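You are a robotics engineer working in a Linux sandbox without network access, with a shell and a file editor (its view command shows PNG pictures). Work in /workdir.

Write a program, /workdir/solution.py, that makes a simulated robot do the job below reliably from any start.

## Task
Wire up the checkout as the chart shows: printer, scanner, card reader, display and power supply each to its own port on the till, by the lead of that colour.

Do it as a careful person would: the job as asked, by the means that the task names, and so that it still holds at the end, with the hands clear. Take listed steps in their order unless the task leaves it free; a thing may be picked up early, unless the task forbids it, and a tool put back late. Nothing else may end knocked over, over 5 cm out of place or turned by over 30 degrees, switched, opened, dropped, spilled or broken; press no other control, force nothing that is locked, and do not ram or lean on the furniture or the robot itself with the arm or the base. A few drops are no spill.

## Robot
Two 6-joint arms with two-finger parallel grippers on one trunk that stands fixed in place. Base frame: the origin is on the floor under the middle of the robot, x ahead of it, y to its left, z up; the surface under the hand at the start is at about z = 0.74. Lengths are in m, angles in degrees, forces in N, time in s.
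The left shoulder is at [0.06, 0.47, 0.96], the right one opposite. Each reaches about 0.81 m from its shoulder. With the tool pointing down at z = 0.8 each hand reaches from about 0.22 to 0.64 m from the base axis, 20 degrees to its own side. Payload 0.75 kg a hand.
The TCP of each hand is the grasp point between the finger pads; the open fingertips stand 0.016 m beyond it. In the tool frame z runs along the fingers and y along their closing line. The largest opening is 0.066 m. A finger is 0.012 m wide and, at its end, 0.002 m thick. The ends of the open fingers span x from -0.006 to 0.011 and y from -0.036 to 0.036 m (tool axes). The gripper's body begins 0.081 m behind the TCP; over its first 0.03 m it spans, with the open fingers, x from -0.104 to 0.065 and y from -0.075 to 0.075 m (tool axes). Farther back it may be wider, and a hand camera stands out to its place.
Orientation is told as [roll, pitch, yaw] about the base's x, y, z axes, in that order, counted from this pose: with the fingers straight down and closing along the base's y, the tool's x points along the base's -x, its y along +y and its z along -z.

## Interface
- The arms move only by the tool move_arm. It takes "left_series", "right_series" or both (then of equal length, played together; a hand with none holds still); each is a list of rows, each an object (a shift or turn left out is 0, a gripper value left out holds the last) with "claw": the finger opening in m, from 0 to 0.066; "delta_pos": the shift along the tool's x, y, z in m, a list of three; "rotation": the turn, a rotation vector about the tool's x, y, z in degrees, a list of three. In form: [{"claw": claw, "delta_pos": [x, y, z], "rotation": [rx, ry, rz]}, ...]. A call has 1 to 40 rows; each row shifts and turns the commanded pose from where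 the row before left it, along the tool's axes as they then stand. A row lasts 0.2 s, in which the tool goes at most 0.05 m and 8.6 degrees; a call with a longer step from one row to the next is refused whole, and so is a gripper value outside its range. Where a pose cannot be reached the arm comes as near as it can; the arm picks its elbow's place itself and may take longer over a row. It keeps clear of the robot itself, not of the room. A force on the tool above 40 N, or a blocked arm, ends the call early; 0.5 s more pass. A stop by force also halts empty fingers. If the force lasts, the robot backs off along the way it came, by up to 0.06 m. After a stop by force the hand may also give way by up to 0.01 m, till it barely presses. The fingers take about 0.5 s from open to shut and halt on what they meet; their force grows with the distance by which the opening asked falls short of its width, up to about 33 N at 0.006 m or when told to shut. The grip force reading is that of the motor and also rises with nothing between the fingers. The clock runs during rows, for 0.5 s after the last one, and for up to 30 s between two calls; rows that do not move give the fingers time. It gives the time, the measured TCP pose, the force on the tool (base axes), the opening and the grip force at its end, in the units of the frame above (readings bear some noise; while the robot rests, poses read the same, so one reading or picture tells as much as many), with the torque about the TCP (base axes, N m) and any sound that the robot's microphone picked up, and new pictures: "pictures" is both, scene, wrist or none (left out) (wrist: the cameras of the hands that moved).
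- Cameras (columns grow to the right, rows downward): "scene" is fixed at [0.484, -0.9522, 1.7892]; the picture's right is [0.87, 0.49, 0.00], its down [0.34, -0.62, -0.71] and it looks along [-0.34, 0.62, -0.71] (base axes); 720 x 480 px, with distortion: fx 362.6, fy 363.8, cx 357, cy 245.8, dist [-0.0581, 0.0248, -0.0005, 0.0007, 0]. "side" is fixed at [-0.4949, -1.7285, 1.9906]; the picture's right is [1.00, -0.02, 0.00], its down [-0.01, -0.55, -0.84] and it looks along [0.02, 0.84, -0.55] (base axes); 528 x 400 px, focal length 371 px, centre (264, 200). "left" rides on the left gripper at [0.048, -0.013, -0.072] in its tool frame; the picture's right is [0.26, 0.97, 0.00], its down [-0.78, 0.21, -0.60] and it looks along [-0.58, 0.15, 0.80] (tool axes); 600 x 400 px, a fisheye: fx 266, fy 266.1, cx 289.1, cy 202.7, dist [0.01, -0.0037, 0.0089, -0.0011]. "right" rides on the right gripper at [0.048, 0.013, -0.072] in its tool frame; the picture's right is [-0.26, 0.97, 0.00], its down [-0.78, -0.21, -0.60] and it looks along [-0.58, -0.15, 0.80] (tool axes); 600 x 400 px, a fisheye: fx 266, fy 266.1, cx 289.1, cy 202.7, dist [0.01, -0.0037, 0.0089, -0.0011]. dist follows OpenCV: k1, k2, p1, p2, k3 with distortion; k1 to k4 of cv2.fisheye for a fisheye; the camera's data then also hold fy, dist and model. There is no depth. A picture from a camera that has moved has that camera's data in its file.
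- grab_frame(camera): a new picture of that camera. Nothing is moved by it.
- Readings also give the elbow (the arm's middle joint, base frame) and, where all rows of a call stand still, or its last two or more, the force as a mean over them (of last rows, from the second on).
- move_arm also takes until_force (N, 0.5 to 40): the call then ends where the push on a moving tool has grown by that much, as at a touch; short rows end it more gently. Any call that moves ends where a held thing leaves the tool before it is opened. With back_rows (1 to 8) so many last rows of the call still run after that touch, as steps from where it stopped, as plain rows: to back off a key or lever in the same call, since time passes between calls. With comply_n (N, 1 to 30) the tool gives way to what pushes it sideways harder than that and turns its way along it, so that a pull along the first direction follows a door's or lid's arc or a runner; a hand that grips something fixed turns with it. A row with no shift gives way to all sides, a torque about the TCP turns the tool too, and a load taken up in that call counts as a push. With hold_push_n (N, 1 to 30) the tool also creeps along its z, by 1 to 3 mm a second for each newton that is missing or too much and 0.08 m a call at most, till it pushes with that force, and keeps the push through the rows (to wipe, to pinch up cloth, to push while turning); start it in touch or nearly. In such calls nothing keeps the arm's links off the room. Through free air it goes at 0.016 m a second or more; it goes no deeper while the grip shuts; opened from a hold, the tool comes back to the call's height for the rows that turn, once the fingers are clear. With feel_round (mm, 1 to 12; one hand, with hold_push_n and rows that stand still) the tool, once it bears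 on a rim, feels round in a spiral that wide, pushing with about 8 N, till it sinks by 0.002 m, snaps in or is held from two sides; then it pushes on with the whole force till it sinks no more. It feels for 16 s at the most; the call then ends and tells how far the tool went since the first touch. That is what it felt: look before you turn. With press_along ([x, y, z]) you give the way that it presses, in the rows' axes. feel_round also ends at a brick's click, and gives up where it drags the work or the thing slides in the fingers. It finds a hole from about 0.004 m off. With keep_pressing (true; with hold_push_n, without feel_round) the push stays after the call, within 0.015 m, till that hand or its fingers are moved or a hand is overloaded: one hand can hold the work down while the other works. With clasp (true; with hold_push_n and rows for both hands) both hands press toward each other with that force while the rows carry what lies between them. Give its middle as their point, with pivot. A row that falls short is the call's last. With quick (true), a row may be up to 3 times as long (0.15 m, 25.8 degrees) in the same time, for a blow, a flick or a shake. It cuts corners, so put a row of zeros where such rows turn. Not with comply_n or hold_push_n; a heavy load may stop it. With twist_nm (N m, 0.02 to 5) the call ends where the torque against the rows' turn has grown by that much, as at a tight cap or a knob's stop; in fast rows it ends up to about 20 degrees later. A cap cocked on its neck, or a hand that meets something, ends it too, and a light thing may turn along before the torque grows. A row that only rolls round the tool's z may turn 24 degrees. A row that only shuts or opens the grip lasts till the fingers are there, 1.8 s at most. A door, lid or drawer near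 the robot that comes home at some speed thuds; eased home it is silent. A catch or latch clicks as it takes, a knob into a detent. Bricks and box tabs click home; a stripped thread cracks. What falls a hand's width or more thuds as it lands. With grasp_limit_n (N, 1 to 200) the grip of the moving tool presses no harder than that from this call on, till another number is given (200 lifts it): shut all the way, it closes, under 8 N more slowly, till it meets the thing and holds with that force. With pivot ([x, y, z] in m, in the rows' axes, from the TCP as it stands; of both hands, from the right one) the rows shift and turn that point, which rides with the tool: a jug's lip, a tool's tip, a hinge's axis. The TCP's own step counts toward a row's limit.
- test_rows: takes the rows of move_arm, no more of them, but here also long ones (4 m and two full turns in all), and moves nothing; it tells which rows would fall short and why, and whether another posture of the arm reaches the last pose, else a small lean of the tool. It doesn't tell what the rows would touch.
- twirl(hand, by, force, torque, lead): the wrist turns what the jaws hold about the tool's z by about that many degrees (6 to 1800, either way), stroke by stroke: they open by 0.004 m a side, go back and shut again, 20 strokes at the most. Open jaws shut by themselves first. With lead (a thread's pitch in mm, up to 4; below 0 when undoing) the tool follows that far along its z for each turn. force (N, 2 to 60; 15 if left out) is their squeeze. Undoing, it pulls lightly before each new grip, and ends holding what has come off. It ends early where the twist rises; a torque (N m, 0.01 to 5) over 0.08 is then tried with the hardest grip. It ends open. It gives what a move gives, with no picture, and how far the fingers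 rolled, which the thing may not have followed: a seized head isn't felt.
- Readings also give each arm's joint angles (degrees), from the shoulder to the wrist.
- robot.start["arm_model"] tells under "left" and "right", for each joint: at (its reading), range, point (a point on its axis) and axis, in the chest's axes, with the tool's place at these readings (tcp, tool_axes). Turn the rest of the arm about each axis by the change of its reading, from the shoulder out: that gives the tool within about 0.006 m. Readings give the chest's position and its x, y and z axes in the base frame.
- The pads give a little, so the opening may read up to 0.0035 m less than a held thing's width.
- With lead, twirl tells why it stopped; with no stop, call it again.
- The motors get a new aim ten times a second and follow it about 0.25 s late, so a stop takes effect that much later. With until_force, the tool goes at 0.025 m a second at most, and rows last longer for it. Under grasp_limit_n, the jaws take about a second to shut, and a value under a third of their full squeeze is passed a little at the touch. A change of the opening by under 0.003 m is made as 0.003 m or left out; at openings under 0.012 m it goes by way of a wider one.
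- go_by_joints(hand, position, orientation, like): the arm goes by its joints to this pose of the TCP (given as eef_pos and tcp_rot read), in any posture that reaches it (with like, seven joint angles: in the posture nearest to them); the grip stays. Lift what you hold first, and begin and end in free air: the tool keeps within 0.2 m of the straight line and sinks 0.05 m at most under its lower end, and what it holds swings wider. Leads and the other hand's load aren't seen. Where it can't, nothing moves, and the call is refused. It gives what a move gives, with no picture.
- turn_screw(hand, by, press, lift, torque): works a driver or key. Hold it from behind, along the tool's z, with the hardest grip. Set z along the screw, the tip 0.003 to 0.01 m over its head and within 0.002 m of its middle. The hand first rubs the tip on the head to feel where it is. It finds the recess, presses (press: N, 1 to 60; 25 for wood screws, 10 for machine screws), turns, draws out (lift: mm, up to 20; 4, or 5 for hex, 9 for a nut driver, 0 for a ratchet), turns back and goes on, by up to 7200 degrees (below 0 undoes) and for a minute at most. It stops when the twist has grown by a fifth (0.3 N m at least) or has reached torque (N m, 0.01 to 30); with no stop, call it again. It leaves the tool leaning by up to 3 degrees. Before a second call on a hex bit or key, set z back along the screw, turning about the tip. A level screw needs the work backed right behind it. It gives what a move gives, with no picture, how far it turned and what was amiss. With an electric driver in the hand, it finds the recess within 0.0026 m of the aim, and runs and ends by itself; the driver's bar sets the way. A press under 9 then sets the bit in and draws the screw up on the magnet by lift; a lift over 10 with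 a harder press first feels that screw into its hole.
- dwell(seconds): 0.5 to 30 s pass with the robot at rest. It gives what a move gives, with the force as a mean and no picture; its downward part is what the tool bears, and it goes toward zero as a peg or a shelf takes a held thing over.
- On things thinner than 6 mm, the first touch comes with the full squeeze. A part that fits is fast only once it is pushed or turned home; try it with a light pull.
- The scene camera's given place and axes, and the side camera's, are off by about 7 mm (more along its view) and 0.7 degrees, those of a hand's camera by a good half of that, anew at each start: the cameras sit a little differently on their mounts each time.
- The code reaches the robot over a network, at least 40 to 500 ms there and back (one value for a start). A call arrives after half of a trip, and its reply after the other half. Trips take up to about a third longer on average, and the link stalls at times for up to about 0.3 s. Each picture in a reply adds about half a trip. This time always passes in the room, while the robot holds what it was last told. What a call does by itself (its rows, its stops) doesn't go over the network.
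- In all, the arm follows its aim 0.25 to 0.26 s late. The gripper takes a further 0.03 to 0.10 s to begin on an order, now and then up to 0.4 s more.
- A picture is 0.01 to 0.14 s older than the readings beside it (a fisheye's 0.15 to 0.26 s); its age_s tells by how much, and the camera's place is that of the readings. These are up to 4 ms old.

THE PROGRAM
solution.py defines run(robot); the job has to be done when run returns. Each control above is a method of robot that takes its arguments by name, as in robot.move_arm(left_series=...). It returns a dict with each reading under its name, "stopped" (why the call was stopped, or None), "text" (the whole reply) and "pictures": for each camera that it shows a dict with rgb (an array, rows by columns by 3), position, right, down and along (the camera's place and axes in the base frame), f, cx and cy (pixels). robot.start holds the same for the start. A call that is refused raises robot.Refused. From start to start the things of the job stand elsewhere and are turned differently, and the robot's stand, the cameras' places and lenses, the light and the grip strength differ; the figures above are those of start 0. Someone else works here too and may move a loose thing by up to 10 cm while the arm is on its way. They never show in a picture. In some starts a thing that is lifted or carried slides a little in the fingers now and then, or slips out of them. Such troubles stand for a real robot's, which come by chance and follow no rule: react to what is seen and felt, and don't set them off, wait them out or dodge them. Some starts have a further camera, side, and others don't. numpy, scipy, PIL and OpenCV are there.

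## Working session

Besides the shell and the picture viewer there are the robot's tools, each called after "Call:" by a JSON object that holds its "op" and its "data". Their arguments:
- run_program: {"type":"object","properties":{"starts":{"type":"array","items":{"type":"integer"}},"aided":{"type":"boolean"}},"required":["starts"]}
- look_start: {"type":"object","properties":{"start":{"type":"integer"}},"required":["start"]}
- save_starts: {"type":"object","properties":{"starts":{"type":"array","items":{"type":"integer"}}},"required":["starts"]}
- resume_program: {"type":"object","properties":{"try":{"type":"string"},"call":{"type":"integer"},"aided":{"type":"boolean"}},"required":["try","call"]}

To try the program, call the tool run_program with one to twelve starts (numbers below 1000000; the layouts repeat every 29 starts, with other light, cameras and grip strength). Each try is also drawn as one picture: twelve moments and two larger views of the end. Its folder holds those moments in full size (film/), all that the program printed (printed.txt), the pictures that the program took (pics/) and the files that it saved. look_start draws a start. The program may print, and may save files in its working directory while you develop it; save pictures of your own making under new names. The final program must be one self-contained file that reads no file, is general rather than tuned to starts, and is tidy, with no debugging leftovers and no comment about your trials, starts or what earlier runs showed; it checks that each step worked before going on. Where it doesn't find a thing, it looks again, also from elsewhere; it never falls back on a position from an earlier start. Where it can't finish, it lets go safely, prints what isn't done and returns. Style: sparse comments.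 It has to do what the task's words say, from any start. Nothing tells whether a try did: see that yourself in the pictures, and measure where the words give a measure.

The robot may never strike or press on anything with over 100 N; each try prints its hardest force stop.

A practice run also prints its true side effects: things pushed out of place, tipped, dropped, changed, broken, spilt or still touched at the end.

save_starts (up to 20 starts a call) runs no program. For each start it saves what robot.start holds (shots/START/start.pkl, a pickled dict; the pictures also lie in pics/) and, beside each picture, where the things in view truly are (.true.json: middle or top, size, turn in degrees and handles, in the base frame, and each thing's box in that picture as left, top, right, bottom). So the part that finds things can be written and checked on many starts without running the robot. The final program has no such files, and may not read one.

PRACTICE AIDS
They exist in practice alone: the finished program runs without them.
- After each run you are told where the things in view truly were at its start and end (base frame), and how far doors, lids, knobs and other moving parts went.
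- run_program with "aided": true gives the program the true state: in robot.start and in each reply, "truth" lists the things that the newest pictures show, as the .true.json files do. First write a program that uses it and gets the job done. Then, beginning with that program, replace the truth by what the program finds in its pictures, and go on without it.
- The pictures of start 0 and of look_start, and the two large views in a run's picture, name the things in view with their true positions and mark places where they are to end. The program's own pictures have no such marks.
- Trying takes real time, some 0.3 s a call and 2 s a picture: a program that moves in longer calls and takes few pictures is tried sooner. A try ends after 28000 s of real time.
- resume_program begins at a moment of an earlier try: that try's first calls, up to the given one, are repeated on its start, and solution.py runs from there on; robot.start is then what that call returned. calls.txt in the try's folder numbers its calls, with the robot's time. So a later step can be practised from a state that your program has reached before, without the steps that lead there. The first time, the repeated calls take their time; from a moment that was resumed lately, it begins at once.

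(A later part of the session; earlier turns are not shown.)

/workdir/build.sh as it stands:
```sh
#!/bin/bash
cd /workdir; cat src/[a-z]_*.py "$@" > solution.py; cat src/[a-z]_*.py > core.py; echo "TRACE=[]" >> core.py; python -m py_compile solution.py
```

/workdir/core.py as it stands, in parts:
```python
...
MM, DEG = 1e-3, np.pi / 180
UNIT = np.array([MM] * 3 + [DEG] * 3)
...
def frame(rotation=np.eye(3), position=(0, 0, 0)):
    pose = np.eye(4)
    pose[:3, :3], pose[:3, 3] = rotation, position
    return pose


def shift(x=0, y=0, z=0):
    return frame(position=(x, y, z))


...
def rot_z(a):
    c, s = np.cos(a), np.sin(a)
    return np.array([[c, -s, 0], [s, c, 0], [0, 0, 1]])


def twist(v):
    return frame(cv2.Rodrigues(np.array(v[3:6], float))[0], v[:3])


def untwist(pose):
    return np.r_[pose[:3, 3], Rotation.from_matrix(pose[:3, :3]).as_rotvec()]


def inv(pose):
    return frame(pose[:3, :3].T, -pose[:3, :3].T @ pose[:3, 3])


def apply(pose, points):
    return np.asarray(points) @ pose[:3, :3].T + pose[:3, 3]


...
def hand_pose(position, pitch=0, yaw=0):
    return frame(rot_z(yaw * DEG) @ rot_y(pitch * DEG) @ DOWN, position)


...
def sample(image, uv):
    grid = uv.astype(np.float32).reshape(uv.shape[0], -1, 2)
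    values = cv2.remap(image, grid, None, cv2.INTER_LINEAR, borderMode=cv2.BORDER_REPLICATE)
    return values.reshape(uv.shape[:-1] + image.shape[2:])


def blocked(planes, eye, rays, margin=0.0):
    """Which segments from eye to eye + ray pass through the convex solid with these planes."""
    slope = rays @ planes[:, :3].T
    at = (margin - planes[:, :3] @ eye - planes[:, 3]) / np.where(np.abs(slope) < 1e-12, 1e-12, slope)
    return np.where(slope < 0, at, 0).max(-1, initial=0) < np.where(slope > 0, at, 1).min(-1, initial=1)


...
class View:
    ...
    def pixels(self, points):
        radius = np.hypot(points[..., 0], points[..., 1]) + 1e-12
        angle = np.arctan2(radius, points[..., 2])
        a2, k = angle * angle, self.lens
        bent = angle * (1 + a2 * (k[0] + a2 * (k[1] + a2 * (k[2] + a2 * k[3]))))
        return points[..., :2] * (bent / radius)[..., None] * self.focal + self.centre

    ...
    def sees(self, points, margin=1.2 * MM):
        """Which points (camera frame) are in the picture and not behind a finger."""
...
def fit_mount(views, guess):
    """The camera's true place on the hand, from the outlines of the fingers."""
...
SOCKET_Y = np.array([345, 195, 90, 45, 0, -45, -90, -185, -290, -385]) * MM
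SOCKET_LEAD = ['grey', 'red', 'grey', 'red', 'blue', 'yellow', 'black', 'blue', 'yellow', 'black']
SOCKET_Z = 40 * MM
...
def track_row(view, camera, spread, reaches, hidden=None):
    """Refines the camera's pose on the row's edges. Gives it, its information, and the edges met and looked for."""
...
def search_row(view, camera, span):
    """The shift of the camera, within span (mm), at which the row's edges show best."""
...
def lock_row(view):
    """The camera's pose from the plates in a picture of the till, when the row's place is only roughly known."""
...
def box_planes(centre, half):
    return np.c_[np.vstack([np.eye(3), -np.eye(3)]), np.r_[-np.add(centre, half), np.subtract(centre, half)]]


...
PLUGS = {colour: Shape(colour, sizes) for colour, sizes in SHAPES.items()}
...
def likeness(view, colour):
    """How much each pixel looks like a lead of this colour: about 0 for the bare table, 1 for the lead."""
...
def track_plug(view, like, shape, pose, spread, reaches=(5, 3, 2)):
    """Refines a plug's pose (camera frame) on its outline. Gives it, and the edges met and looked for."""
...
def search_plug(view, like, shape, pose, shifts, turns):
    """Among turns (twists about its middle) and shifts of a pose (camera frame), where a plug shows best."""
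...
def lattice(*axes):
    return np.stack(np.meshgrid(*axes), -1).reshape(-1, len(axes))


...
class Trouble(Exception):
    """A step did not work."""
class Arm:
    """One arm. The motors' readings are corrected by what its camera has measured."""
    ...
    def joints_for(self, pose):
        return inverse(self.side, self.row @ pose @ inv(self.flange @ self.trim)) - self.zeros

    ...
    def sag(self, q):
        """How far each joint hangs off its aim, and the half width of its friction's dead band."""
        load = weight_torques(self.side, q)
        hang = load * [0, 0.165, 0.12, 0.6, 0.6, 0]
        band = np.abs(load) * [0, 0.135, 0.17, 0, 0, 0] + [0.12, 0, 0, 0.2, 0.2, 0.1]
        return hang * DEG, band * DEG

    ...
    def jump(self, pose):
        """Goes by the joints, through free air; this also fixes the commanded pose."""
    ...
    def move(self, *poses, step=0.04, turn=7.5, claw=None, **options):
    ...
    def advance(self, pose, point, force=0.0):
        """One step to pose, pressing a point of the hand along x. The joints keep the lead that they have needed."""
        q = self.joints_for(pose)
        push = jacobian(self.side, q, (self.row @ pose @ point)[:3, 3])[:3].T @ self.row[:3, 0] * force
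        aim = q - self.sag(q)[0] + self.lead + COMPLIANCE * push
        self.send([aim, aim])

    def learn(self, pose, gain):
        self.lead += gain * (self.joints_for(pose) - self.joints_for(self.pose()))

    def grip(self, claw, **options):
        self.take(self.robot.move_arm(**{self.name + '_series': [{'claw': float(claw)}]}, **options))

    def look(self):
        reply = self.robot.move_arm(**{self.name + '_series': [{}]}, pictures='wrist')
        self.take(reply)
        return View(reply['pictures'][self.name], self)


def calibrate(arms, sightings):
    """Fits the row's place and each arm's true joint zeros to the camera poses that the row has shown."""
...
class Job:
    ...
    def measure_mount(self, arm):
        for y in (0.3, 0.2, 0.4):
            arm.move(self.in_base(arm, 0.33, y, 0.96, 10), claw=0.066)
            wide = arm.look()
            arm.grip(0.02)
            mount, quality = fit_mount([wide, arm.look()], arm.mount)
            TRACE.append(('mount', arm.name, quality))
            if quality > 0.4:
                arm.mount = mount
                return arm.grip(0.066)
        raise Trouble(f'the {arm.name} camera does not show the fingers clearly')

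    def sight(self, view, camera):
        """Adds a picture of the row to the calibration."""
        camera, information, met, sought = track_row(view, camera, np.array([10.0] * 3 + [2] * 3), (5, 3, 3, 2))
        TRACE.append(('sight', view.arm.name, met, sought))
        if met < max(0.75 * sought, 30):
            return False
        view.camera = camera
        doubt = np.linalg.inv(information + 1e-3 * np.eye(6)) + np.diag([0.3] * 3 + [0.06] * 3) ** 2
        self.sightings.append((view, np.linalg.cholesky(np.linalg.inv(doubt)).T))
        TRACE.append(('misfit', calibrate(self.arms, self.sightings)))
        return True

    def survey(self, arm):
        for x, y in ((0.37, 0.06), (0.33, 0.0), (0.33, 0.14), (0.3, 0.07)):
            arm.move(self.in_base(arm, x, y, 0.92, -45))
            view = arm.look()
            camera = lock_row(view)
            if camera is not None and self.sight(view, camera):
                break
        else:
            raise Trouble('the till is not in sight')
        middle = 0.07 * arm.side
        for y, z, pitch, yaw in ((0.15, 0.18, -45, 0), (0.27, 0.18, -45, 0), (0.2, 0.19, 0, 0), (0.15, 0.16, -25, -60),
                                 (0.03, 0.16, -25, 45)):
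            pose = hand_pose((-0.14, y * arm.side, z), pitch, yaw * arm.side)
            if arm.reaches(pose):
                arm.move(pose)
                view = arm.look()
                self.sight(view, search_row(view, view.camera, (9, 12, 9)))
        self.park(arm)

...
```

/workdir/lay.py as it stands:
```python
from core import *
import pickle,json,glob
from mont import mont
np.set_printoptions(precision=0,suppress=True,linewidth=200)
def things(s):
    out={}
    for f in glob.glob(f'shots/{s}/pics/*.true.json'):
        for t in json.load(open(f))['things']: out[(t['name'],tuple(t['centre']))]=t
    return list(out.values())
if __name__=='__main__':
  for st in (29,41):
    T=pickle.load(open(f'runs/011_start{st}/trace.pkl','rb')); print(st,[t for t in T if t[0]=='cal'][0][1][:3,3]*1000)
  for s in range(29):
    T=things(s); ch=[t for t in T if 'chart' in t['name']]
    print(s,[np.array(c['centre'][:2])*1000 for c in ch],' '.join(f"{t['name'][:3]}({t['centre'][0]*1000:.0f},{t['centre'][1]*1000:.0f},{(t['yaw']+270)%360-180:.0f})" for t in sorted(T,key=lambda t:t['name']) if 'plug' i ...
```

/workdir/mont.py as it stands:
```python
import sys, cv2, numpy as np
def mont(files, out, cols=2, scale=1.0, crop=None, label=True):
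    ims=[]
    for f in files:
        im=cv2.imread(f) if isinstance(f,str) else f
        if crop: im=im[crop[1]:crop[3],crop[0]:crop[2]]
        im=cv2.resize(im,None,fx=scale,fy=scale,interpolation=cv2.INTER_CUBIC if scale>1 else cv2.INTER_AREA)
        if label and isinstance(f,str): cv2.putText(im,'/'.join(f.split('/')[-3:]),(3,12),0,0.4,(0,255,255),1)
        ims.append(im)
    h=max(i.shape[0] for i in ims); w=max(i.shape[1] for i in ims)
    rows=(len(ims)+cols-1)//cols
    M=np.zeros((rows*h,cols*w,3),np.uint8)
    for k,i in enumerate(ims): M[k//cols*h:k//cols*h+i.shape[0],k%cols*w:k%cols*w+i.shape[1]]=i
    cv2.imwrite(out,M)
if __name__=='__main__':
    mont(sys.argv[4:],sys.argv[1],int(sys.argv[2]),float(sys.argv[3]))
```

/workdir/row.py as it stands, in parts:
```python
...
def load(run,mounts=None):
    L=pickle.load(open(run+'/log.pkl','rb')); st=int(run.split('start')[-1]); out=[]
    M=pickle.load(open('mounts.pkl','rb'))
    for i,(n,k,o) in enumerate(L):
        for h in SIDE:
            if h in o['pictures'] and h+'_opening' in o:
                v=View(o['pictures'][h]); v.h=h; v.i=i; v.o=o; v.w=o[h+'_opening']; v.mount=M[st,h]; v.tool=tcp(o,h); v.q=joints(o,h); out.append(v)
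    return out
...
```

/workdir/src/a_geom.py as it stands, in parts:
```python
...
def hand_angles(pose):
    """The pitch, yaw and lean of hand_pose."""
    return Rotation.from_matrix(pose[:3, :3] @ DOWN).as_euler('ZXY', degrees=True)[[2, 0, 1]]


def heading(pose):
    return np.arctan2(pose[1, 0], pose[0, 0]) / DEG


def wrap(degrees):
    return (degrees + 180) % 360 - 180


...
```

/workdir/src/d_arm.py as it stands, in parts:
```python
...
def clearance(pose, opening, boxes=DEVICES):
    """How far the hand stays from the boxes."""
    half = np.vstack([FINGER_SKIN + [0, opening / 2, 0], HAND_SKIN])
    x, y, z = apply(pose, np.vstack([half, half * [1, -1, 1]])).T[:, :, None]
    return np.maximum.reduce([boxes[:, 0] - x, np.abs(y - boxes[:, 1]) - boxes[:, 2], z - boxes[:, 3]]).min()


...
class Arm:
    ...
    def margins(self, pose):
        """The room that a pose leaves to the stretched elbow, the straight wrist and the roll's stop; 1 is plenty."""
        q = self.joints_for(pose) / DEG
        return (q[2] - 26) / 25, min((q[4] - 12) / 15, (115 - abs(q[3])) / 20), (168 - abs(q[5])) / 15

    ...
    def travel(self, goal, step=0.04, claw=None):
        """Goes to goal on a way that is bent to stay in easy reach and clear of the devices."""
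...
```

```bash
cd /workdir && cat > src/d_find.py <<'E'


# ---- Loose plugs ----

def plug_zones(shape):
    """Points on a plug's body, beside its two flanks, before its front and on its tail."""
    along, width = -shape.length * np.linspace(0.1, 0.9, 7), shape.half_width
    flank = lattice(along, width + np.array([2.5, 4]) * MM, [0])
    return (lattice(along, np.array([-1, 0, 1]) * (width - 2 * MM), [0]), flank, flank * [1, -1, 1],
            lattice(np.array([5, 9, 13]) * MM, np.array([-3, 0, 3]) * MM, [0]),
            lattice(-shape.length - np.array([2, 5, 8, 11, 14]) * MM, [0], [0]))


def from_above(view, image, height, solids):
    """The image laid on a level plane near the camera: its points, values and where the plane is in sight."""
    eye = view.camera[:3, 3]
    x, y = np.meshgrid(np.arange(-0.3, 0.12, 1.5 * MM), eye[1] + np.arange(-0.21, 0.21, 1.5 * MM))
    points = np.stack([x, y, height + 0 * x], -1)
    in_camera = apply(inv(view.camera), points)
    seen = view.sees(in_camera[::2, ::2]) & (np.linalg.norm(in_camera[::2, ::2], axis=-1) < 0.42)
    for solid in solids:
        seen &= ~blocked(solid, eye, points[::2, ::2] - eye)
    seen = cv2.resize(seen.astype(np.uint8), x.shape[::-1], interpolation=cv2.INTER_NEAREST)
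    return points, sample(image, view.pixels(in_camera)), seen


def spot_plugs(view, shape, solids):
    """The plugs of this colour that lie in the picture, each with how well it shows."""
    return []


def clutter(view, solids):
    """A function that tells for points on the table whether something lies there."""
    points, rgb, seen = from_above(view, view.rgb, 2 * MM, solids)
    ground = cv2.medianBlur(rgb.clip(0, 255).astype(np.uint8), 41).astype(np.float32)
    taken = np.clip(np.abs(rgb / (ground + 1) - 1).max(-1) / 0.08 - 0.5, 0, 1)
    taken[ground.mean(-1) < 0.6 * np.median(ground[seen > 0])] = 1
    taken = np.where(seen, taken, 0.3).astype(np.float32)
    return lambda at: sample(taken, (at[..., :2] - points[0, 0, :2]) / (1.5 * MM))
E
cat > src/e_job.py <<'E'


# ---- Plans ----

FINGERTIP = np.array([4.2, 0, 15.3]) * MM
PITCHES = (-25, -30, -35, -20, -15)
Hold = namedtuple('Hold', 'arm pitch lean turn')


def lying(shape, x, y, degrees):
    return frame(rot_z(degrees * DEG), (x, y, shape.half_height))


def seat(socket):
    return shift(0, SOCKET_Y[socket], SOCKET_Z)


def grasp_pose(shape, plug, hold):
    """The hand's pose with its fingertips beside the middle of a lying plug, just off the table."""
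    tip = apply(plug, shape.centre)
    tip[2] = 2.1 * MM + 4.8 * MM * abs(np.sin(hold.pitch * DEG)) + (shape.half_width + 5 * MM) * abs(np.sin(hold.lean * DEG))
    return hand_pose(tip, hold.pitch, heading(plug) + hold.turn, hold.lean) @ shift(*-FINGERTIP)


def held_pose(shape, hold):
    """Where the plug sits in the hand once the pads have squared it."""
    plug = lying(shape, 0, 0, 0)
    return inv(grasp_pose(shape, plug, hold._replace(lean=0))) @ plug


def ease_of_grasp(shape, plug, hold):
    grasp = grasp_pose(shape, plug, hold)
    if clearance(grasp, 2 * shape.half_width + 8 * MM) < 2 * MM:
        return -1
    return hold.arm.ease(grasp, shift(z=0.06) @ grasp)


def ease_of_insertion(shape, socket, hold):
    home = seat(socket) @ inv(held_pose(shape, hold))
    return hold.arm.ease(home, shift(-0.04) @ home)


def merit(hold, ease):
    return np.sqrt(ease) - abs(hold.lean) / 40 - abs(hold.pitch + 25) / 60 - abs(hold.turn) / 900 if ease > 0 else -np.inf


def best_hold(shape, plug, takers, leans=(0, 10, -10, 20, -20)):
    """Among the holds that suit the socket (with their ease there), the best one for this plug, and its merit."""
    rated = [(merit(hold, min(ease, ease_of_grasp(shape, plug, hold))), hold)
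             for upright, ease in takers for hold in (upright._replace(lean=lean) for lean in leans)]
    return max(rated, key=lambda pair: pair[0], default=(-np.inf, None))


def plan_relay(shape, plug, arms, takers, taken, anchor):
    """A hold for the plug and a bare spot to lay it on, from which it can be taken to its socket."""
    holds = [Hold(*choice) for choice in product(arms, (-25, -35, -12, 0), (0, 10, -10, 20, -20), (0, 180))]
    givers = [(hold, ease) for hold in holds for ease in [ease_of_grasp(shape, plug, hold)] if ease > 0]
    givers = sorted(givers, key=lambda pair: -merit(*pair))[:16]
    footprint = lattice(np.arange(-42, 13, 3), np.arange(-18, 19, 3), [0]) * MM
    middle = inv(arms[0].row)[1, 3]
    spots = []
    for x, y, degrees in lattice(np.arange(-0.17, -0.05, 0.02), middle + np.arange(-0.16, 0.17, 0.02), np.arange(-90, 91, 30)):
        spot = lying(shape, x, y, degrees)
        if anchor is None or np.hypot(x, y - anchor) < 0.3:
            cost = 4 * taken(apply(spot, footprint)).mean() + 3 * abs(x + 0.11) + abs(wrap(degrees - heading(plug))) / 600
            spots.append((cost, spot))
    best = -np.inf, None, None
    for cost, spot in sorted(spots, key=lambda pair: pair[0]):
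        if 2 - cost < best[0]:
            break
        taking = best_hold(shape, spot, takers, (0,))[0] - cost
        for hold, ease in givers:
            if taking + merit(hold, ease) > best[0]:
                score = taking + merit(hold, min(ease, ease_of_grasp(shape, spot, hold._replace(lean=0))))
                best = max(best, (score, hold, spot), key=lambda choice: choice[0])
    return best[1:]


# ---- The job ----

ORDER = [6, 2, 0, 9, 5, 8, 4, 7, 3, 1]
LOOKOUTS = (0.5, 0.3, 0.1, -0.1, -0.28, -0.45)
OFFSETS = [(0, 0), (0, 0), (1.2, 0), (-1.2, 0), (0, 1.2), (0, -1.2)]


def tip_of(arm):
    return arm.held @ shift(arm.shape.nose)


class Job:
    def __init__(self, robot):
        self.sounds = []
        self.arms = [Arm(robot, 'left', 1, self.sounds), Arm(robot, 'right', -1, self.sounds)]
        self.sightings, self.seated, self.last_seen, self.at_work = [], set(), {}, set()

    # -- Getting ready --

    def in_base(self, arm, x, y, z, pitch=0):
        """A pose given in the base frame, with y toward the arm's own side."""
        return inv(arm.row) @ hand_pose((x, y * arm.side, z), pitch)

    def park(self, arm):
        if arm in self.at_work:
            arm.travel(self.in_base(arm, 0.3, 0.4, 0.98))
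            self.at_work.remove(arm)

    def call_up(self, arm):
        for other in self.arms:
            if other is not arm:
                self.park(other)
        self.at_work.add(arm)

    def measure_mount(self, arm):
        for y in (0.3, 0.2, 0.4):
            arm.move(self.in_base(arm, 0.33, y, 0.96, 10), claw=0.066)
            wide = arm.look()
            arm.grip(0.02)
            mount, quality = fit_mount([wide, arm.look()], arm.mount)
            TRACE.append(('mount', arm.name, quality))
            if quality > 0.4:
                arm.mount = mount
                return arm.grip(0.066)
        raise Trouble(f'the {arm.name} camera does not show the fingers clearly')

    def sight(self, view, camera):
        """Adds a picture of the row to the calibration."""
        camera, information, met, sought = track_row(view, camera, np.array([10.0] * 3 + [2] * 3), (5, 3, 3, 2))
        TRACE.append(('sight', view.arm.name, met, sought))
        if met < max(0.75 * sought, 30):
            return False
        view.camera = camera
        doubt = np.linalg.inv(information + 1e-3 * np.eye(6)) + np.diag([0.3] * 3 + [0.06] * 3) ** 2
        self.sightings.append((view, np.linalg.cholesky(np.linalg.inv(doubt)).T))
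        TRACE.append(('misfit', calibrate(self.arms, self.sightings)))
        return True

    def survey(self, arm):
        self.call_up(arm)
        for x, y in ((0.37, 0.06), (0.33, 0.0), (0.33, 0.14), (0.3, 0.07)):
            arm.move(self.in_base(arm, x, y, 0.92, -45))
            view = arm.look()
            camera = lock_row(view)
            if camera is not None and self.sight(view, camera):
                break
        else:
            raise Trouble('the till is not in sight')
        for y, z, pitch, yaw in ((0.15, 0.18, -45, 0), (0.27, 0.18, -45, 0), (0.2, 0.19, 0, 0), (0.15, 0.16, -25, -60),
                                 (0.03, 0.16, -25, 45)):
            pose = hand_pose((-0.14, y * arm.side, z), pitch, yaw * arm.side)
            if arm.ease(pose) > 0:
                arm.move(pose)
                view = arm.look()
                self.sight(view, search_row(view, view.camera, (9, 12, 9)))

    def prepare(self):
        for arm in self.arms:
            arm.jump(self.in_base(arm, 0.33, 0.3, 0.98))
        for arm in self.arms:
            self.measure_mount(arm)
        for arm in self.arms:
            self.survey(arm)
        TRACE.append(('cal', self.arms[0].row, [(a.zeros, a.flange, a.mount) for a in self.arms]))

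    # -- Looking for plugs --

    def solids(self):
        """The devices and the seated plugs, which hide the table."""
        boxes = [box_planes((x + 0.06, y, 0), (0.06, half, height)) for x, y, half, height in DEVICES]
        return boxes + [box_planes((-0.02, SOCKET_Y[k], SOCKET_Z), (0.024, 0.014, 0.01)) for k in self.seated]

    def look_down(self, y, x=-0.17):
        """A picture of the table around y, by the arm that is at work if it gets there easily."""
        pose = hand_pose((x, y, 0.2))
        arm = max(self.arms, key=lambda arm: min(arm.margins(pose)[0], 0.8) + 0.5 * (arm in self.at_work))
        self.call_up(arm)
        arm.travel(pose, claw=0.066)
        return note('down', arm.look(), y)

    def find(self, shape):
        """Yields the loose plugs of each picture, beginning where the lead was last seen."""
        known = self.last_seen.get(shape.colour, [])
        for y in known + sorted(LOOKOUTS, key=lambda y: abs(y - known[0]) if known else 0):
            plugs = spot_plugs(self.look_down(y), shape, self.solids())
            if plugs:
                yield plugs

    def sweep(self):
        for y in LOOKOUTS[::-1]:
            view = self.look_down(y)
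            for colour, shape in PLUGS.items():
                for plug, _ in spot_plugs(view, shape, self.solids()):
                    self.last_seen[colour] = [plug[1, 3]]

    def look_closely(self, arm, shape, plug):
        view = note('close', arm.look(), shape.colour, plug)
        like = likeness(view, shape.colour)
        _, pose = search_plug(view, like, shape, inv(view.camera) @ plug, lattice(*[np.arange(-5, 5.1)] * 2, [0]) * MM,
                              [(0, 0, 0, 0, 0, a * DEG) for a in range(-9, 10, 3)])
        pose, met, sought = track_plug(view, like, shape, pose, np.array([3, 3, 1.5, 2, 2, 4]))
        TRACE.append(('closely', view.camera @ pose, met, sought))
        if met < 0.4 * sought:
            raise Trouble(f'the {shape.colour} plug does not show between the fingers')
        return view.camera @ pose

    def look_in_hand(self, arm, search):
        """Measures how the plug sits in the fingers. Gives the picture, and whether the plug showed."""
        view = arm.look()
        like, pose = likeness(view, arm.shape.colour), inv(arm.mount) @ arm.held
        if search:
            _, pose = search_plug(view, like, arm.shape, pose, lattice(np.arange(-5, 5.1), [0], np.arange(-4, 4.1)) * MM,
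                                  [(0, 0, 0, 0, a * DEG, 0) for a in range(-12, 13, 3)])
        pose, met, sought = track_plug(view, like, arm.shape, pose, np.array([3, 0.5, 2, 1.5, 4, 1.5]))
        if met > 0.6 * sought:
            arm.held = arm.mount @ pose
        note('hand', view, arm.shape.colour, arm.mount @ pose, met, sought)
        return view, met > 0.6 * sought

    def align(self, arm, view, span=None):
        """Corrects the arm's readings by the sockets in this picture."""
        plugs = [(arm.shape, inv(arm.mount) @ arm.held)]
        plugs += [(PLUGS[SOCKET_LEAD[k]], inv(view.camera) @ seat(k)) for k in self.seated]

        def hidden(points):
            return np.any([blocked(shape.whole, inv(pose)[:3, 3], points @ pose[:3, :3]) for shape, pose in plugs], 0)

        camera = search_row(view, view.camera, span) if span else view.camera
        camera, _, met, sought = track_row(view, camera, np.array([1.5] * 3 + [0.3] * 3), (4, 3, 2), hidden)
        TRACE.append(('align', untwist(inv(view.camera @ inv(arm.mount) @ arm.held) @ camera @ inv(arm.mount) @ arm.held) / UNIT, met, sought))
        if met > 0.65 * sought:
            arm.trim = arm.trim @ arm.mount @ inv(view.camera) @ camera @ inv(arm.mount)

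    # -- Handling plugs --

    def pick(self, shape, plug, hold):
        arm, width = hold.arm, 2 * shape.half_width
        self.call_up(arm)

        def above(height, *openings):
            pose = shift(z=height) @ grasp_pose(shape, plug, hold)
            return pose, next((o for o in openings if clearance(pose, o) > 4 * MM), width + 8 * MM)

        pose, claw = above(0.06, 0.066, 0.045)
        arm.travel(pose, claw=claw)
        near = [other for other, _ in spot_plugs(note('hover', arm.look(), shape.colour, plug), shape, self.solids())
                if np.linalg.norm((other - plug)[:2, 3]) < 0.02 and abs(wrap(heading(other) - heading(plug))) < 25]
        if not near:
            raise Trouble(f'the {shape.colour} plug is not where it was seen')
        plug = near[0]
        pose, claw = above(0.025, width + 0.022)
        arm.move(pose, claw=claw)
        plug = self.look_closely(arm, shape, plug)
        pose, claw = above(0, width + 0.012)
        if claw < arm.opening - 3 * MM:
            arm.grip(claw)
        arm.move(pose, 0.008)
        TRACE.append(('grasp', untwist(inv(plug @ inv(held_pose(shape, hold))) @ arm.pose()) / UNIT))
        arm.grip(0)
        arm.shape, arm.held = shape, held_pose(shape, hold)
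        self.check_grip(arm)
        arm.move(shift(z=0.06) @ pose, 0.015)
        self.check_grip(arm)

    def check_grip(self, arm):
        TRACE.append(('opening', arm.opening, 2 * arm.shape.half_width))
        if not -2.5 * MM < arm.opening - 2 * arm.shape.half_width < 1 * MM:
            raise Trouble(f'the fingers do not hold the {arm.shape.colour} plug by its sides')

    def let_go(self, arm):
        arm.grip(arm.opening + 0.01)
        arm.shape, arm.trim = None, np.eye(4)
        pose = arm.pose()
        arm.move(shift(*-0.015 * pose[:3, 2]) @ shift(z=0.045) @ pose, 0.015)

    def lay_down(self, arm, pose):
        self.last_seen[arm.shape.colour].insert(0, pose[1, 3])
        arm.travel(shift(z=0.06) @ pose, 0.025)
        arm.move(shift(z=1 * MM) @ pose, 0.012)
        self.let_go(arm)

    def aim(self, arm, socket, x, y=0, z=0):
        """The hand's pose with the plug's tip at x, y, z (mm) from the middle of the socket's mouth."""
        return shift(x * MM, y * MM, z * MM) @ seat(socket) @ inv(tip_of(arm))

    def offset(self, arm, socket):
        return (inv(seat(socket)) @ arm.pose() @ tip_of(arm))[:3, 3] / MM

    def approach(self, arm, socket, y, z):
        arm.move(self.aim(arm, socket, -22, y, z), 0.006)
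        way = arm.joints_for(self.aim(arm, socket, 0)) - arm.joints_for(self.aim(arm, socket, -10))
        arm.lead = arm.sag(arm.q)[1] * np.clip(way / (0.2 * DEG), -1, 1)
        for x in (-18, -15, -12, -9, -6, -3):
            arm.advance(self.aim(arm, socket, x, y, z), tip_of(arm))
            arm.learn(self.aim(arm, socket, x, y, z), 0.5 * (x > -18))
            step('a', arm, self.offset(arm, socket))
            if x == -9:
                self.align(arm, self.look_in_hand(arm, False)[0])

    def enter(self, arm, socket, y, z):
        """Leads the tip into the mouth with a light push. Tells whether it went in."""
        for x in (-1, 0.5, 2, 3.5, 5, 6, 7, 8):
            arm.advance(self.aim(arm, socket, x, y, z), tip_of(arm))
            depth = self.offset(arm, socket)[0]
            arm.learn(self.aim(arm, socket, depth, y, z), 0.7)
            step('e', arm, self.offset(arm, socket))
            if depth > 2.5:
                return True
        return np.hypot(*self.offset(arm, socket)[1:] - [y, z]) < 2

    def press(self, arm, socket, y, z):
        """Pushes ever harder, rocking the plug where it sticks. Tells whether it snapped home."""
        depth, force, side, rocks = self.offset(arm, socket)[0], 2, np.zeros(2), 0
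        first = depth
        del self.sounds[:]
        while rocks < 12:
            rock = [(0, 0), (2, 0), (-2, 0), (0, 1.5), (0, -1.5), (4, 0), (-4, 0)][rocks % 7]
            pose = self.aim(arm, socket, depth + 0.5, y, z) @ tip_of(arm) @ twist(np.r_[0, 0, 0, 0, rock] * DEG) @ inv(tip_of(arm))
            used = arm.advance(pose, tip_of(arm), np.r_[force, side])
            before, (depth, *off) = depth, self.offset(arm, socket)
            step('p', arm, self.offset(arm, socket), used, rock, list(self.sounds))
            if 'snap' in self.sounds:
                return True
            if np.hypot(*off) > 4 or force > 9 and depth < 2.2 and depth < first + 1:
                break
            if force > 5:
                side = np.clip(side - 0.6 * (off - np.array([y, z])), -4, 4)
            if force < 30 and np.linalg.norm(arm.force) < 32:
                force += 2 if depth < before + 0.8 else 1
            else:
                rocks += 1
        return False

    def withdraw(self, arm, socket):
        arm.lead = -arm.lead
        for force in range(0, 30, 3):
            depth = self.offset(arm, socket)[0]
            if depth < -0.5:
                return
            arm.advance(self.aim(arm, socket, depth - 2), tip_of(arm), (-force, 0, 0))
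            step('w', arm, self.offset(arm, socket))
        raise Trouble(f'the {arm.shape.colour} plug sticks in its socket')

    def insert(self, arm, socket):
        arm.travel(self.aim(arm, socket, -70, 0, 25), 0.025)
        for y, z in OFFSETS:
            arm.move(self.aim(arm, socket, -70, 0, 10), 0.02)
            self.check_grip(arm)
            if not self.look_in_hand(arm, True)[1]:
                raise Trouble(f'the {arm.shape.colour} plug does not show in the fingers')
            arm.move(self.aim(arm, socket, -28), 0.015)
            self.align(arm, note('row', arm.look()), (6, 6, 6))
            self.approach(arm, socket, y, z)
            if self.enter(arm, socket, y, z) and self.press(arm, socket, y, z):
                self.seated.add(socket)
                arm.advance(self.aim(arm, socket, self.offset(arm, socket)[0]), tip_of(arm))
                return self.let_go(arm)
            self.withdraw(arm, socket)
        raise Trouble(f'the {arm.shape.colour} plug does not go in')

    def recover(self, arm):
        """Lays down what the hand holds and brings it into free air."""
        if arm.shape is not None:
            pose, (pitch, yaw, _) = arm.pose(), hand_angles(arm.pose())
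            if pose[2, 3] > 0.03 and arm.opening > 5 * MM:
                spot = hand_pose((np.clip(pose[0, 3], -0.2, -0.1), pose[1, 3], 0.022), pitch, yaw)
                arm.move(shift(spot[0, 3] - pose[0, 3]) @ pose, 0.015)
                arm.move(spot, 0.012)
            self.last_seen[arm.shape.colour].insert(0, arm.pose()[1, 3])
            self.let_go(arm)
        pose = arm.pose()
        pose[2, 3] = max(pose[2, 3], 0.14)
        arm.travel(pose)
        arm.jump(pose)

    def work_on(self, socket):
        """Takes one plug a step further: into the socket, or to where the arm that reaches the socket can take it."""
        shape = PLUGS[SOCKET_LEAD[socket]]
        holds = [Hold(arm, pitch, 0, 0) for arm in self.arms for pitch in PITCHES]
        takers = [(hold, ease) for hold in holds for ease in [ease_of_insertion(shape, socket, hold)] if ease > 0]
        anchor = next((SOCKET_Y[k] for k in self.seated if SOCKET_LEAD[k] == shape.colour), None)
        for plugs in self.find(shape):
            self.last_seen[shape.colour] = [plug[1, 3] for plug, _ in plugs][::-1]
            rating, hold, plug = max(((*best_hold(shape, plug, takers), plug) for plug, _ in plugs), key=lambda way: way[0])
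            if rating > -np.inf:
                TRACE.append(('plan', socket, hold[1:], hold.arm.name, rating, plug))
                self.pick(shape, plug, hold)
                return self.insert(hold.arm, socket)
            taken = clutter(self.look_down(inv(self.arms[0].row)[1, 3]), self.solids())
            for plug, _ in sorted(plugs, key=lambda found: found[0][0, 3]):
                hold, spot = plan_relay(shape, plug, self.arms, takers, taken, anchor)
                if hold:
                    TRACE.append(('relay', socket, hold[1:], hold.arm.name, plug, spot))
                    self.pick(shape, plug, hold)
                    return self.lay_down(hold.arm, grasp_pose(shape, spot, hold._replace(lean=0)))
        raise Trouble(f'no loose {shape.colour} plug is in reach')

    def wire(self):
        self.sweep()
        for socket in ORDER:
            for _ in range(4):
                try:
                    self.work_on(socket)
                except Trouble as trouble:
                    TRACE.append(('trouble', socket, str(trouble)))
                    for arm in self.at_work:
                        self.recover(arm)
                if socket in self.seated:
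                    break


def run(robot):
    job = Job(robot)
    job.prepare()
    job.wire()
    for y in (0.25, 0, -0.28):
        job.look_down(y, -0.12)
    for arm in job.arms:
        job.park(arm)
    print('seated', len(job.seated))
E
cat > rec.py <<'E'


import pickle as _pk
TRACE = []
LOG = []
class Rec:
    def __init__(s,r): s.r=r; s.start=r.start; s.Refused=r.Refused; s.log=LOG; LOG.append(('start',{},r.start))
    def __getattr__(s,n):
        def f(**k):
            o=getattr(s.r,n)(**k); s.log.append((n,k,o)); return o
        return f
def note(tag, view, *more):
    view.truth = LOG[-1][2].get('truth', [])
    TRACE.append(('view', tag, view.arm.name, len(LOG) - 1, view.camera, view.opening, *more)); return view
def step(tag, arm, *more):
    TRACE.append(('step', tag, len(LOG) - 1, arm.force, *more))
_run=run
def run(robot):
    r=Rec(robot)
    try: _run(r)
    finally:
        _pk.dump(r.log,open('log.pkl','wb')); _pk.dump(globals().get('TRACE'),open('trace.pkl','wb'))
E
cat > aid.py <<'E'


def spot_plugs(view, shape, solids):
    out = []
    for t in view.truth:
        if t['name'] == shape.colour + ' plug':
            p = inv(view.arm.row) @ frame(rot_z((t['yaw'] + 90) * DEG), t['centre']) @ shift(t['size'][2] / 2 - shape.nose)
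            if p[2, 3] < 0.025 and abs(p[1, 3] - view.camera[1, 3]) < 0.2: out.append((p, 1))
    return out
E
./build.sh aid.py rec.py && cat > tp.py <<'E'
from core import *
import pickle,time
from lay import things
np.set_printoptions(precision=2,suppress=True,linewidth=200)
L=pickle.load(open('runs/011_start29/log.pkl','rb'))
class R: start=L[0][2]
job=Job(R); row=shift(.497,.035,.738)
for a in job.arms: a.row=row
for k in range(10):
    shape=PLUGS[SOCKET_LEAD[k]]; t0=time.time()
    takers=[(h,e) for h in [Hold(a,p,0,0) for a in job.arms for p in PITCHES] for e in [ease_of_insertion(shape,k,h)] if e>0]
    print(k,[(h.arm.name[0],h.pitch,round(float(e),2)) for h,e in takers])
    for t in things(0):
        if t['name']==shape.colour+' plug':
            p=inv(row)@frame(rot_z((t['yaw']+90)*DEG),t['centre'])@shift(t['size'][2]/2-shape.nose)
            r,h=best_hold(shape,p,takers)
            if r>-np.inf: print('   direct',h.arm.name,h[1:],round(r,2))
            else:
                h,s=plan_relay(shape,p,job.arms,takers,lambda a:np.zeros(1),None); print('   relay',h and (h.arm.name,h[1:],s[:2,3],heading(s)),time.time()-t0)
E
python tp.py
```

```text
0 [('l', -20, 0.32), ('l', -15, 0.78)]
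   relay ('right', (-25, 0, 0), array([-0.11, -0.12]), np.float64(-59.99999999999999)) 0.18201828002929688
   relay ('right', (-25, 0, 0), array([-0.11, -0.12]), np.float64(-59.99999999999999)) 0.35807132720947266
1 [('l', -25, 0.89), ('l', -30, 0.76), ('l', -35, 0.73), ('l', -20, 1.0), ('l', -15, 1.0)]
   direct left (-25, 0, 0) 0.95
   direct left (-15, 0, 0) 0.83
2 [('l', -25, 1.0), ('l', -30, 1.0), ('l', -35, 1.0), ('l', -20, 1.0), ('l', -15, 1.0)]
   relay ('right', (-25, 0, 0), array([-0.11, -0.14]), np.float64(-59.99999999999999)) 0.0359649658203125
   relay ('right', (-25, 0, 0), array([-0.11, -0.14]), np.float64(-59.99999999999999)) 0.06916379928588867
3 [('l', -25, 1.0), ('l', -30, 1.0), ('l', -35, 1.0), ('l', -20, 1.0), ('l', -15, 1.0)]
   direct left (-25, 0, 0) 1.0
   direct left (-15, 0, 0) 0.83
4 [('l', -25, 1.0), ('l', -30, 1.0), ('l', -35, 1.0), ('l', -20, 1.0), ('l', -15, 0.95), ('r', -30, 0.2), ('r', -35, 0.51)]
   direct right (-35, 0, 0) 0.55
   direct right (-35, 0, 0) 0.55
5 [('l', -25, 0.6), ('l', -30, 0.86), ('l', -35, 1.0), ('l', -20, 0.25), ('r', -25, 1.0), ('r', -30, 1.0), ('r', -35, 1.0), ('r', -20, 0.76), ('r', -15, 0.42)]
   direct left (-30, 0, 0) 0.84
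   direct left (-30, 0, 0) 0.84
6 [('r', -25, 1.0), ('r', -30, 1.0), ('r', -35, 1.0), ('r', -20, 1.0), ('r', -15, 1.0)]
   direct right (-25, 0, 0) 0.98
   direct right (-25, -10, 0) 0.67
7 [('r', -25, 1.0), ('r', -30, 1.0), ('r', -35, 1.0), ('r', -20, 1.0), ('r', -15, 1.0)]
   direct right (-15, 0, 0) 0.8
   direct right (-15, 0, 0) 0.83
8 [('r', -25, 0.72), ('r', -30, 0.59), ('r', -35, 0.57), ('r', -20, 0.98), ('r', -15, 1.0)]
   relay ('left', (-25, 0, 0), array([-0.11, -0.14]), np.float64(-90.0)) 0.26761531829833984
   relay ('left', (-25, 0, 0), array([-0.11, -0.14]), np.float64(-90.0)) 0.3954610824584961
9 [('r', -25, 0.09), ('r', -35, 0.03), ('r', -20, 0.44), ('r', -15, 0.87)]
   direct right (-15, 0, 0) 0.58
   direct right (-20, -10, 0) 0.33
```

Call:
{"op": "run_program", "data": {"starts": [29,41], "aided": true}}

```text
start 29: the program ran to its end; ended at 1141 s after 793 calls; force stops 1, the hardest at 52 N; side effects: none; picture: runs/012_start29/film.png
truly, at the start (base frame, m): grey lead middle [0.409, -0.145, 0.742]; grey plug middle [0.411, -0.242, 0.745], turned -151.0 degrees; grey plug middle [0.447, -0.222, 0.745], turned -151.0 degrees; red lead middle [0.45, 0.267, 0.742]; red plug middle [0.388, 0.386, 0.745], turned 25.0 degrees; red plug middle [0.424, 0.402, 0.745], turned 25.0 degrees; blue lead middle [0.303, -0.246, 0.743]; blue plug middle [0.3, -0.107, 0.746], turned -7.0 degrees; blue plug middle [0.34, -0.112, 0.746], turned -7.0 degrees; yellow lead middle [0.331, 0.292, 0.742]; yellow plug middle [0.304, 0.159, 0.745], turned 177.0 degrees; yellow plug middle [0.344, 0.156, 0.745], turned 177.0 degrees; black lead middle [0.407, -0.036, 0.743]; black plug middle [0.384, 0.045, 0.746], turned 28.0 degrees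; black plug middle [0.419, 0.063, 0.746], turned 28.0 degrees
truly, at the end (base frame, m): grey lead middle [0.421, 0.178, 0.757]; grey plug middle [0.479, 0.384, 0.779], turned -87.0 degrees; grey plug middle [0.341, -0.026, 0.745], turned -168.0 degrees; red lead middle [0.436, 0.138, 0.758]; red plug middle [0.478, 0.086, 0.78], turned -92.0 degrees; red plug middle [0.478, 0.235, 0.781], turned -90.0 degrees; blue lead middle [0.354, -0.052, 0.758]; blue plug middle [0.481, 0.039, 0.78], turned -89.0 degrees; blue plug middle [0.481, -0.145, 0.78], turned -90.0 degrees; yellow lead middle [0.389, -0.136, 0.764]; yellow plug middle [0.478, -0.007, 0.78], turned -85.0 degrees; yellow plug middle [0.479, -0.25, 0.78], turned -91.0 degrees; black lead middle [0.384, -0.043, 0.754]; black plug middle [0.478, -0.051, 0.779], turned -88.0 degrees; black plug middle [0.351, -0.005, 0.751], turned 24.0 degrees
seated 8

start 41: the program crashed; ended at 1000 s after 585 calls; force stops 3, the hardest at 43 N; side effects: blue lead b is still touched; picture: runs/012_start41/film.png
truly, at the start (base frame, m): grey lead middle [0.405, -0.297, 0.745]; grey plug middle [0.364, -0.42, 0.745], turned 177.0 degrees; grey plug middle [0.42, -0.442, 0.746], turned 177.0 degrees; red lead middle [0.394, 0.249, 0.742]; red plug middle [0.332, 0.37, 0.745], turned 19.0 degrees; red plug middle [0.369, 0.383, 0.745], turned 19.0 degrees; blue lead middle [0.365, -0.28, 0.744]; blue plug middle [0.277, -0.172, 0.746], turned 28.0 degrees; blue plug middle [0.312, -0.152, 0.746], turned 30.0 degrees; yellow lead middle [0.22, 0.209, 0.742]; yellow plug middle [0.215, 0.072, 0.745], turned -174.0 degrees; yellow plug middle [0.255, 0.077, 0.745], turned -174.0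 degrees; black lead middle [0.347, -0.103, 0.742]; black plug middle [0.328, 0.035, 0.746], turned -15.0 degrees; black plug middle [0.367, 0.025, 0.746], turned -15.0 degrees; wiring chart middle [0.7, 0.03, 0.873], turned -91.0 degrees
truly, at the end (base frame, m): grey lead middle [0.409, -0.086, 0.756]; grey plug middle [0.429, 0.081, 0.78], turned -92.0 degrees; grey plug middle [0.328, -0.306, 0.747], turned 139.0 degrees; red lead middle [0.394, 0.249, 0.742]; red plug middle [0.332, 0.37, 0.745], turned 19.0 degrees; red plug middle [0.369, 0.383, 0.745], turned 19.0 degrees; blue lead middle [0.389, -0.174, 0.768]; blue plug middle [0.431, -0.011, 0.78], turned -88.0 degrees; blue plug middle [0.43, -0.196, 0.781], turned -89.0 degrees; yellow lead middle [0.185, 0.009, 0.665]; yellow plug middle [0.349, -0.027, 0.75], turned -53.0 degrees; black lead middle [0.304, -0.119, 0.743]; black plug middle [0.323, 0.007, 0.746], turned -43.0 degrees; black plug middle [0.342, 0.005, 0.746], turned -27.0 degrees; wiring chart middle [0.7, 0.03, 0.873], turned -91.0 degrees
Traceback (most recent call last):
  File "solution.py", line 1176, in wire
    self.work_on(socket)
    ~~~~~~~~~~~~^^^^^^^^
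  File "solution.py", line 1161, in work_on
    return self.insert(hold.arm, socket)
           ~~~~~~~~~~~^^^^^^^^^^^^^^^^^^
  File "solution.py", line 1127, in insert
    if self.enter(arm, socket, y, z) and self.press(arm, socket, y, z):
                                         ~~~~~~~~~~^^^^^^^^^^^^^^^^^^^
  File "solution.py", line 1092, in press
    used = arm.advance(pose, tip_of(arm), np.r_[force, side])
  File "solution.py", line 697, in advance
    self.send([aim, aim])
    ~~~~~~~~~^^^^^^^^^^^^
  File "solution.py", line 624, in send
    self.play(rows[first:first + 40])
    ~~~~~~~~~^^^^^^^^^^^^^^^^^^^^^^^^
  File "solution.py", line 608, in play
    raise Trouble(reply['stopped'])
<run_path>.Trouble: stopped in row 2 (right hand): the arm was blocked; the commanded pose is now the measured one

During handling of the above exception, another exception occurred:

Traceback (most recent call last):
  File "solution.py", line 1222, in run
    try: _run(r)
         ~~~~^^^
  File "solution.py", line 1188, in run
    job.wire()
    ~~~~~~~~^^
  File "solution.py", line 1180, in wire
    self.recover(arm)
    ~~~~~~~~~~~~^^^^^
  File "solution.py", line 1140, in recover
    arm.move(shift(spot[0, 3] - pose[0, 3]) @ pose, 0.015)
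    ~~~~~~~~^^^^^^^^^^^^^^^^^^^^^^^^^^^^^^^^^^^^^^^^^^^^^^
  File "solution.py", line 651, in move
    self.follow(self.line(self.pose(), goal, step), claw)
    ~~~~~~~~~~~^^^^^^^^^^^^^^^^^^^^^^^^^^^^^^^^^^^^^^^^^^
  File "solution.py", line 643, in follow
    self.send(aims + [aims[-1], q - hang], claw)
    ~~~~~~~~~^^^^^^^^^^^^^^^^^^^^^^^^^^^^^^^^^^^
  File "solution.py", line 624, in send
    self.play(rows[first:first + 40])
    ~~~~~~~~~^^^^^^^^^^^^^^^^^^^^^^^^
  File "solution.py", line 608, in play
    raise Trouble(reply['stopped'])
<run_path>.Trouble: stopped in row 3 (right hand): the force on the tool passed its limit at 43 N (the readings are from after the stop); the commanded pose is now the measured one
```

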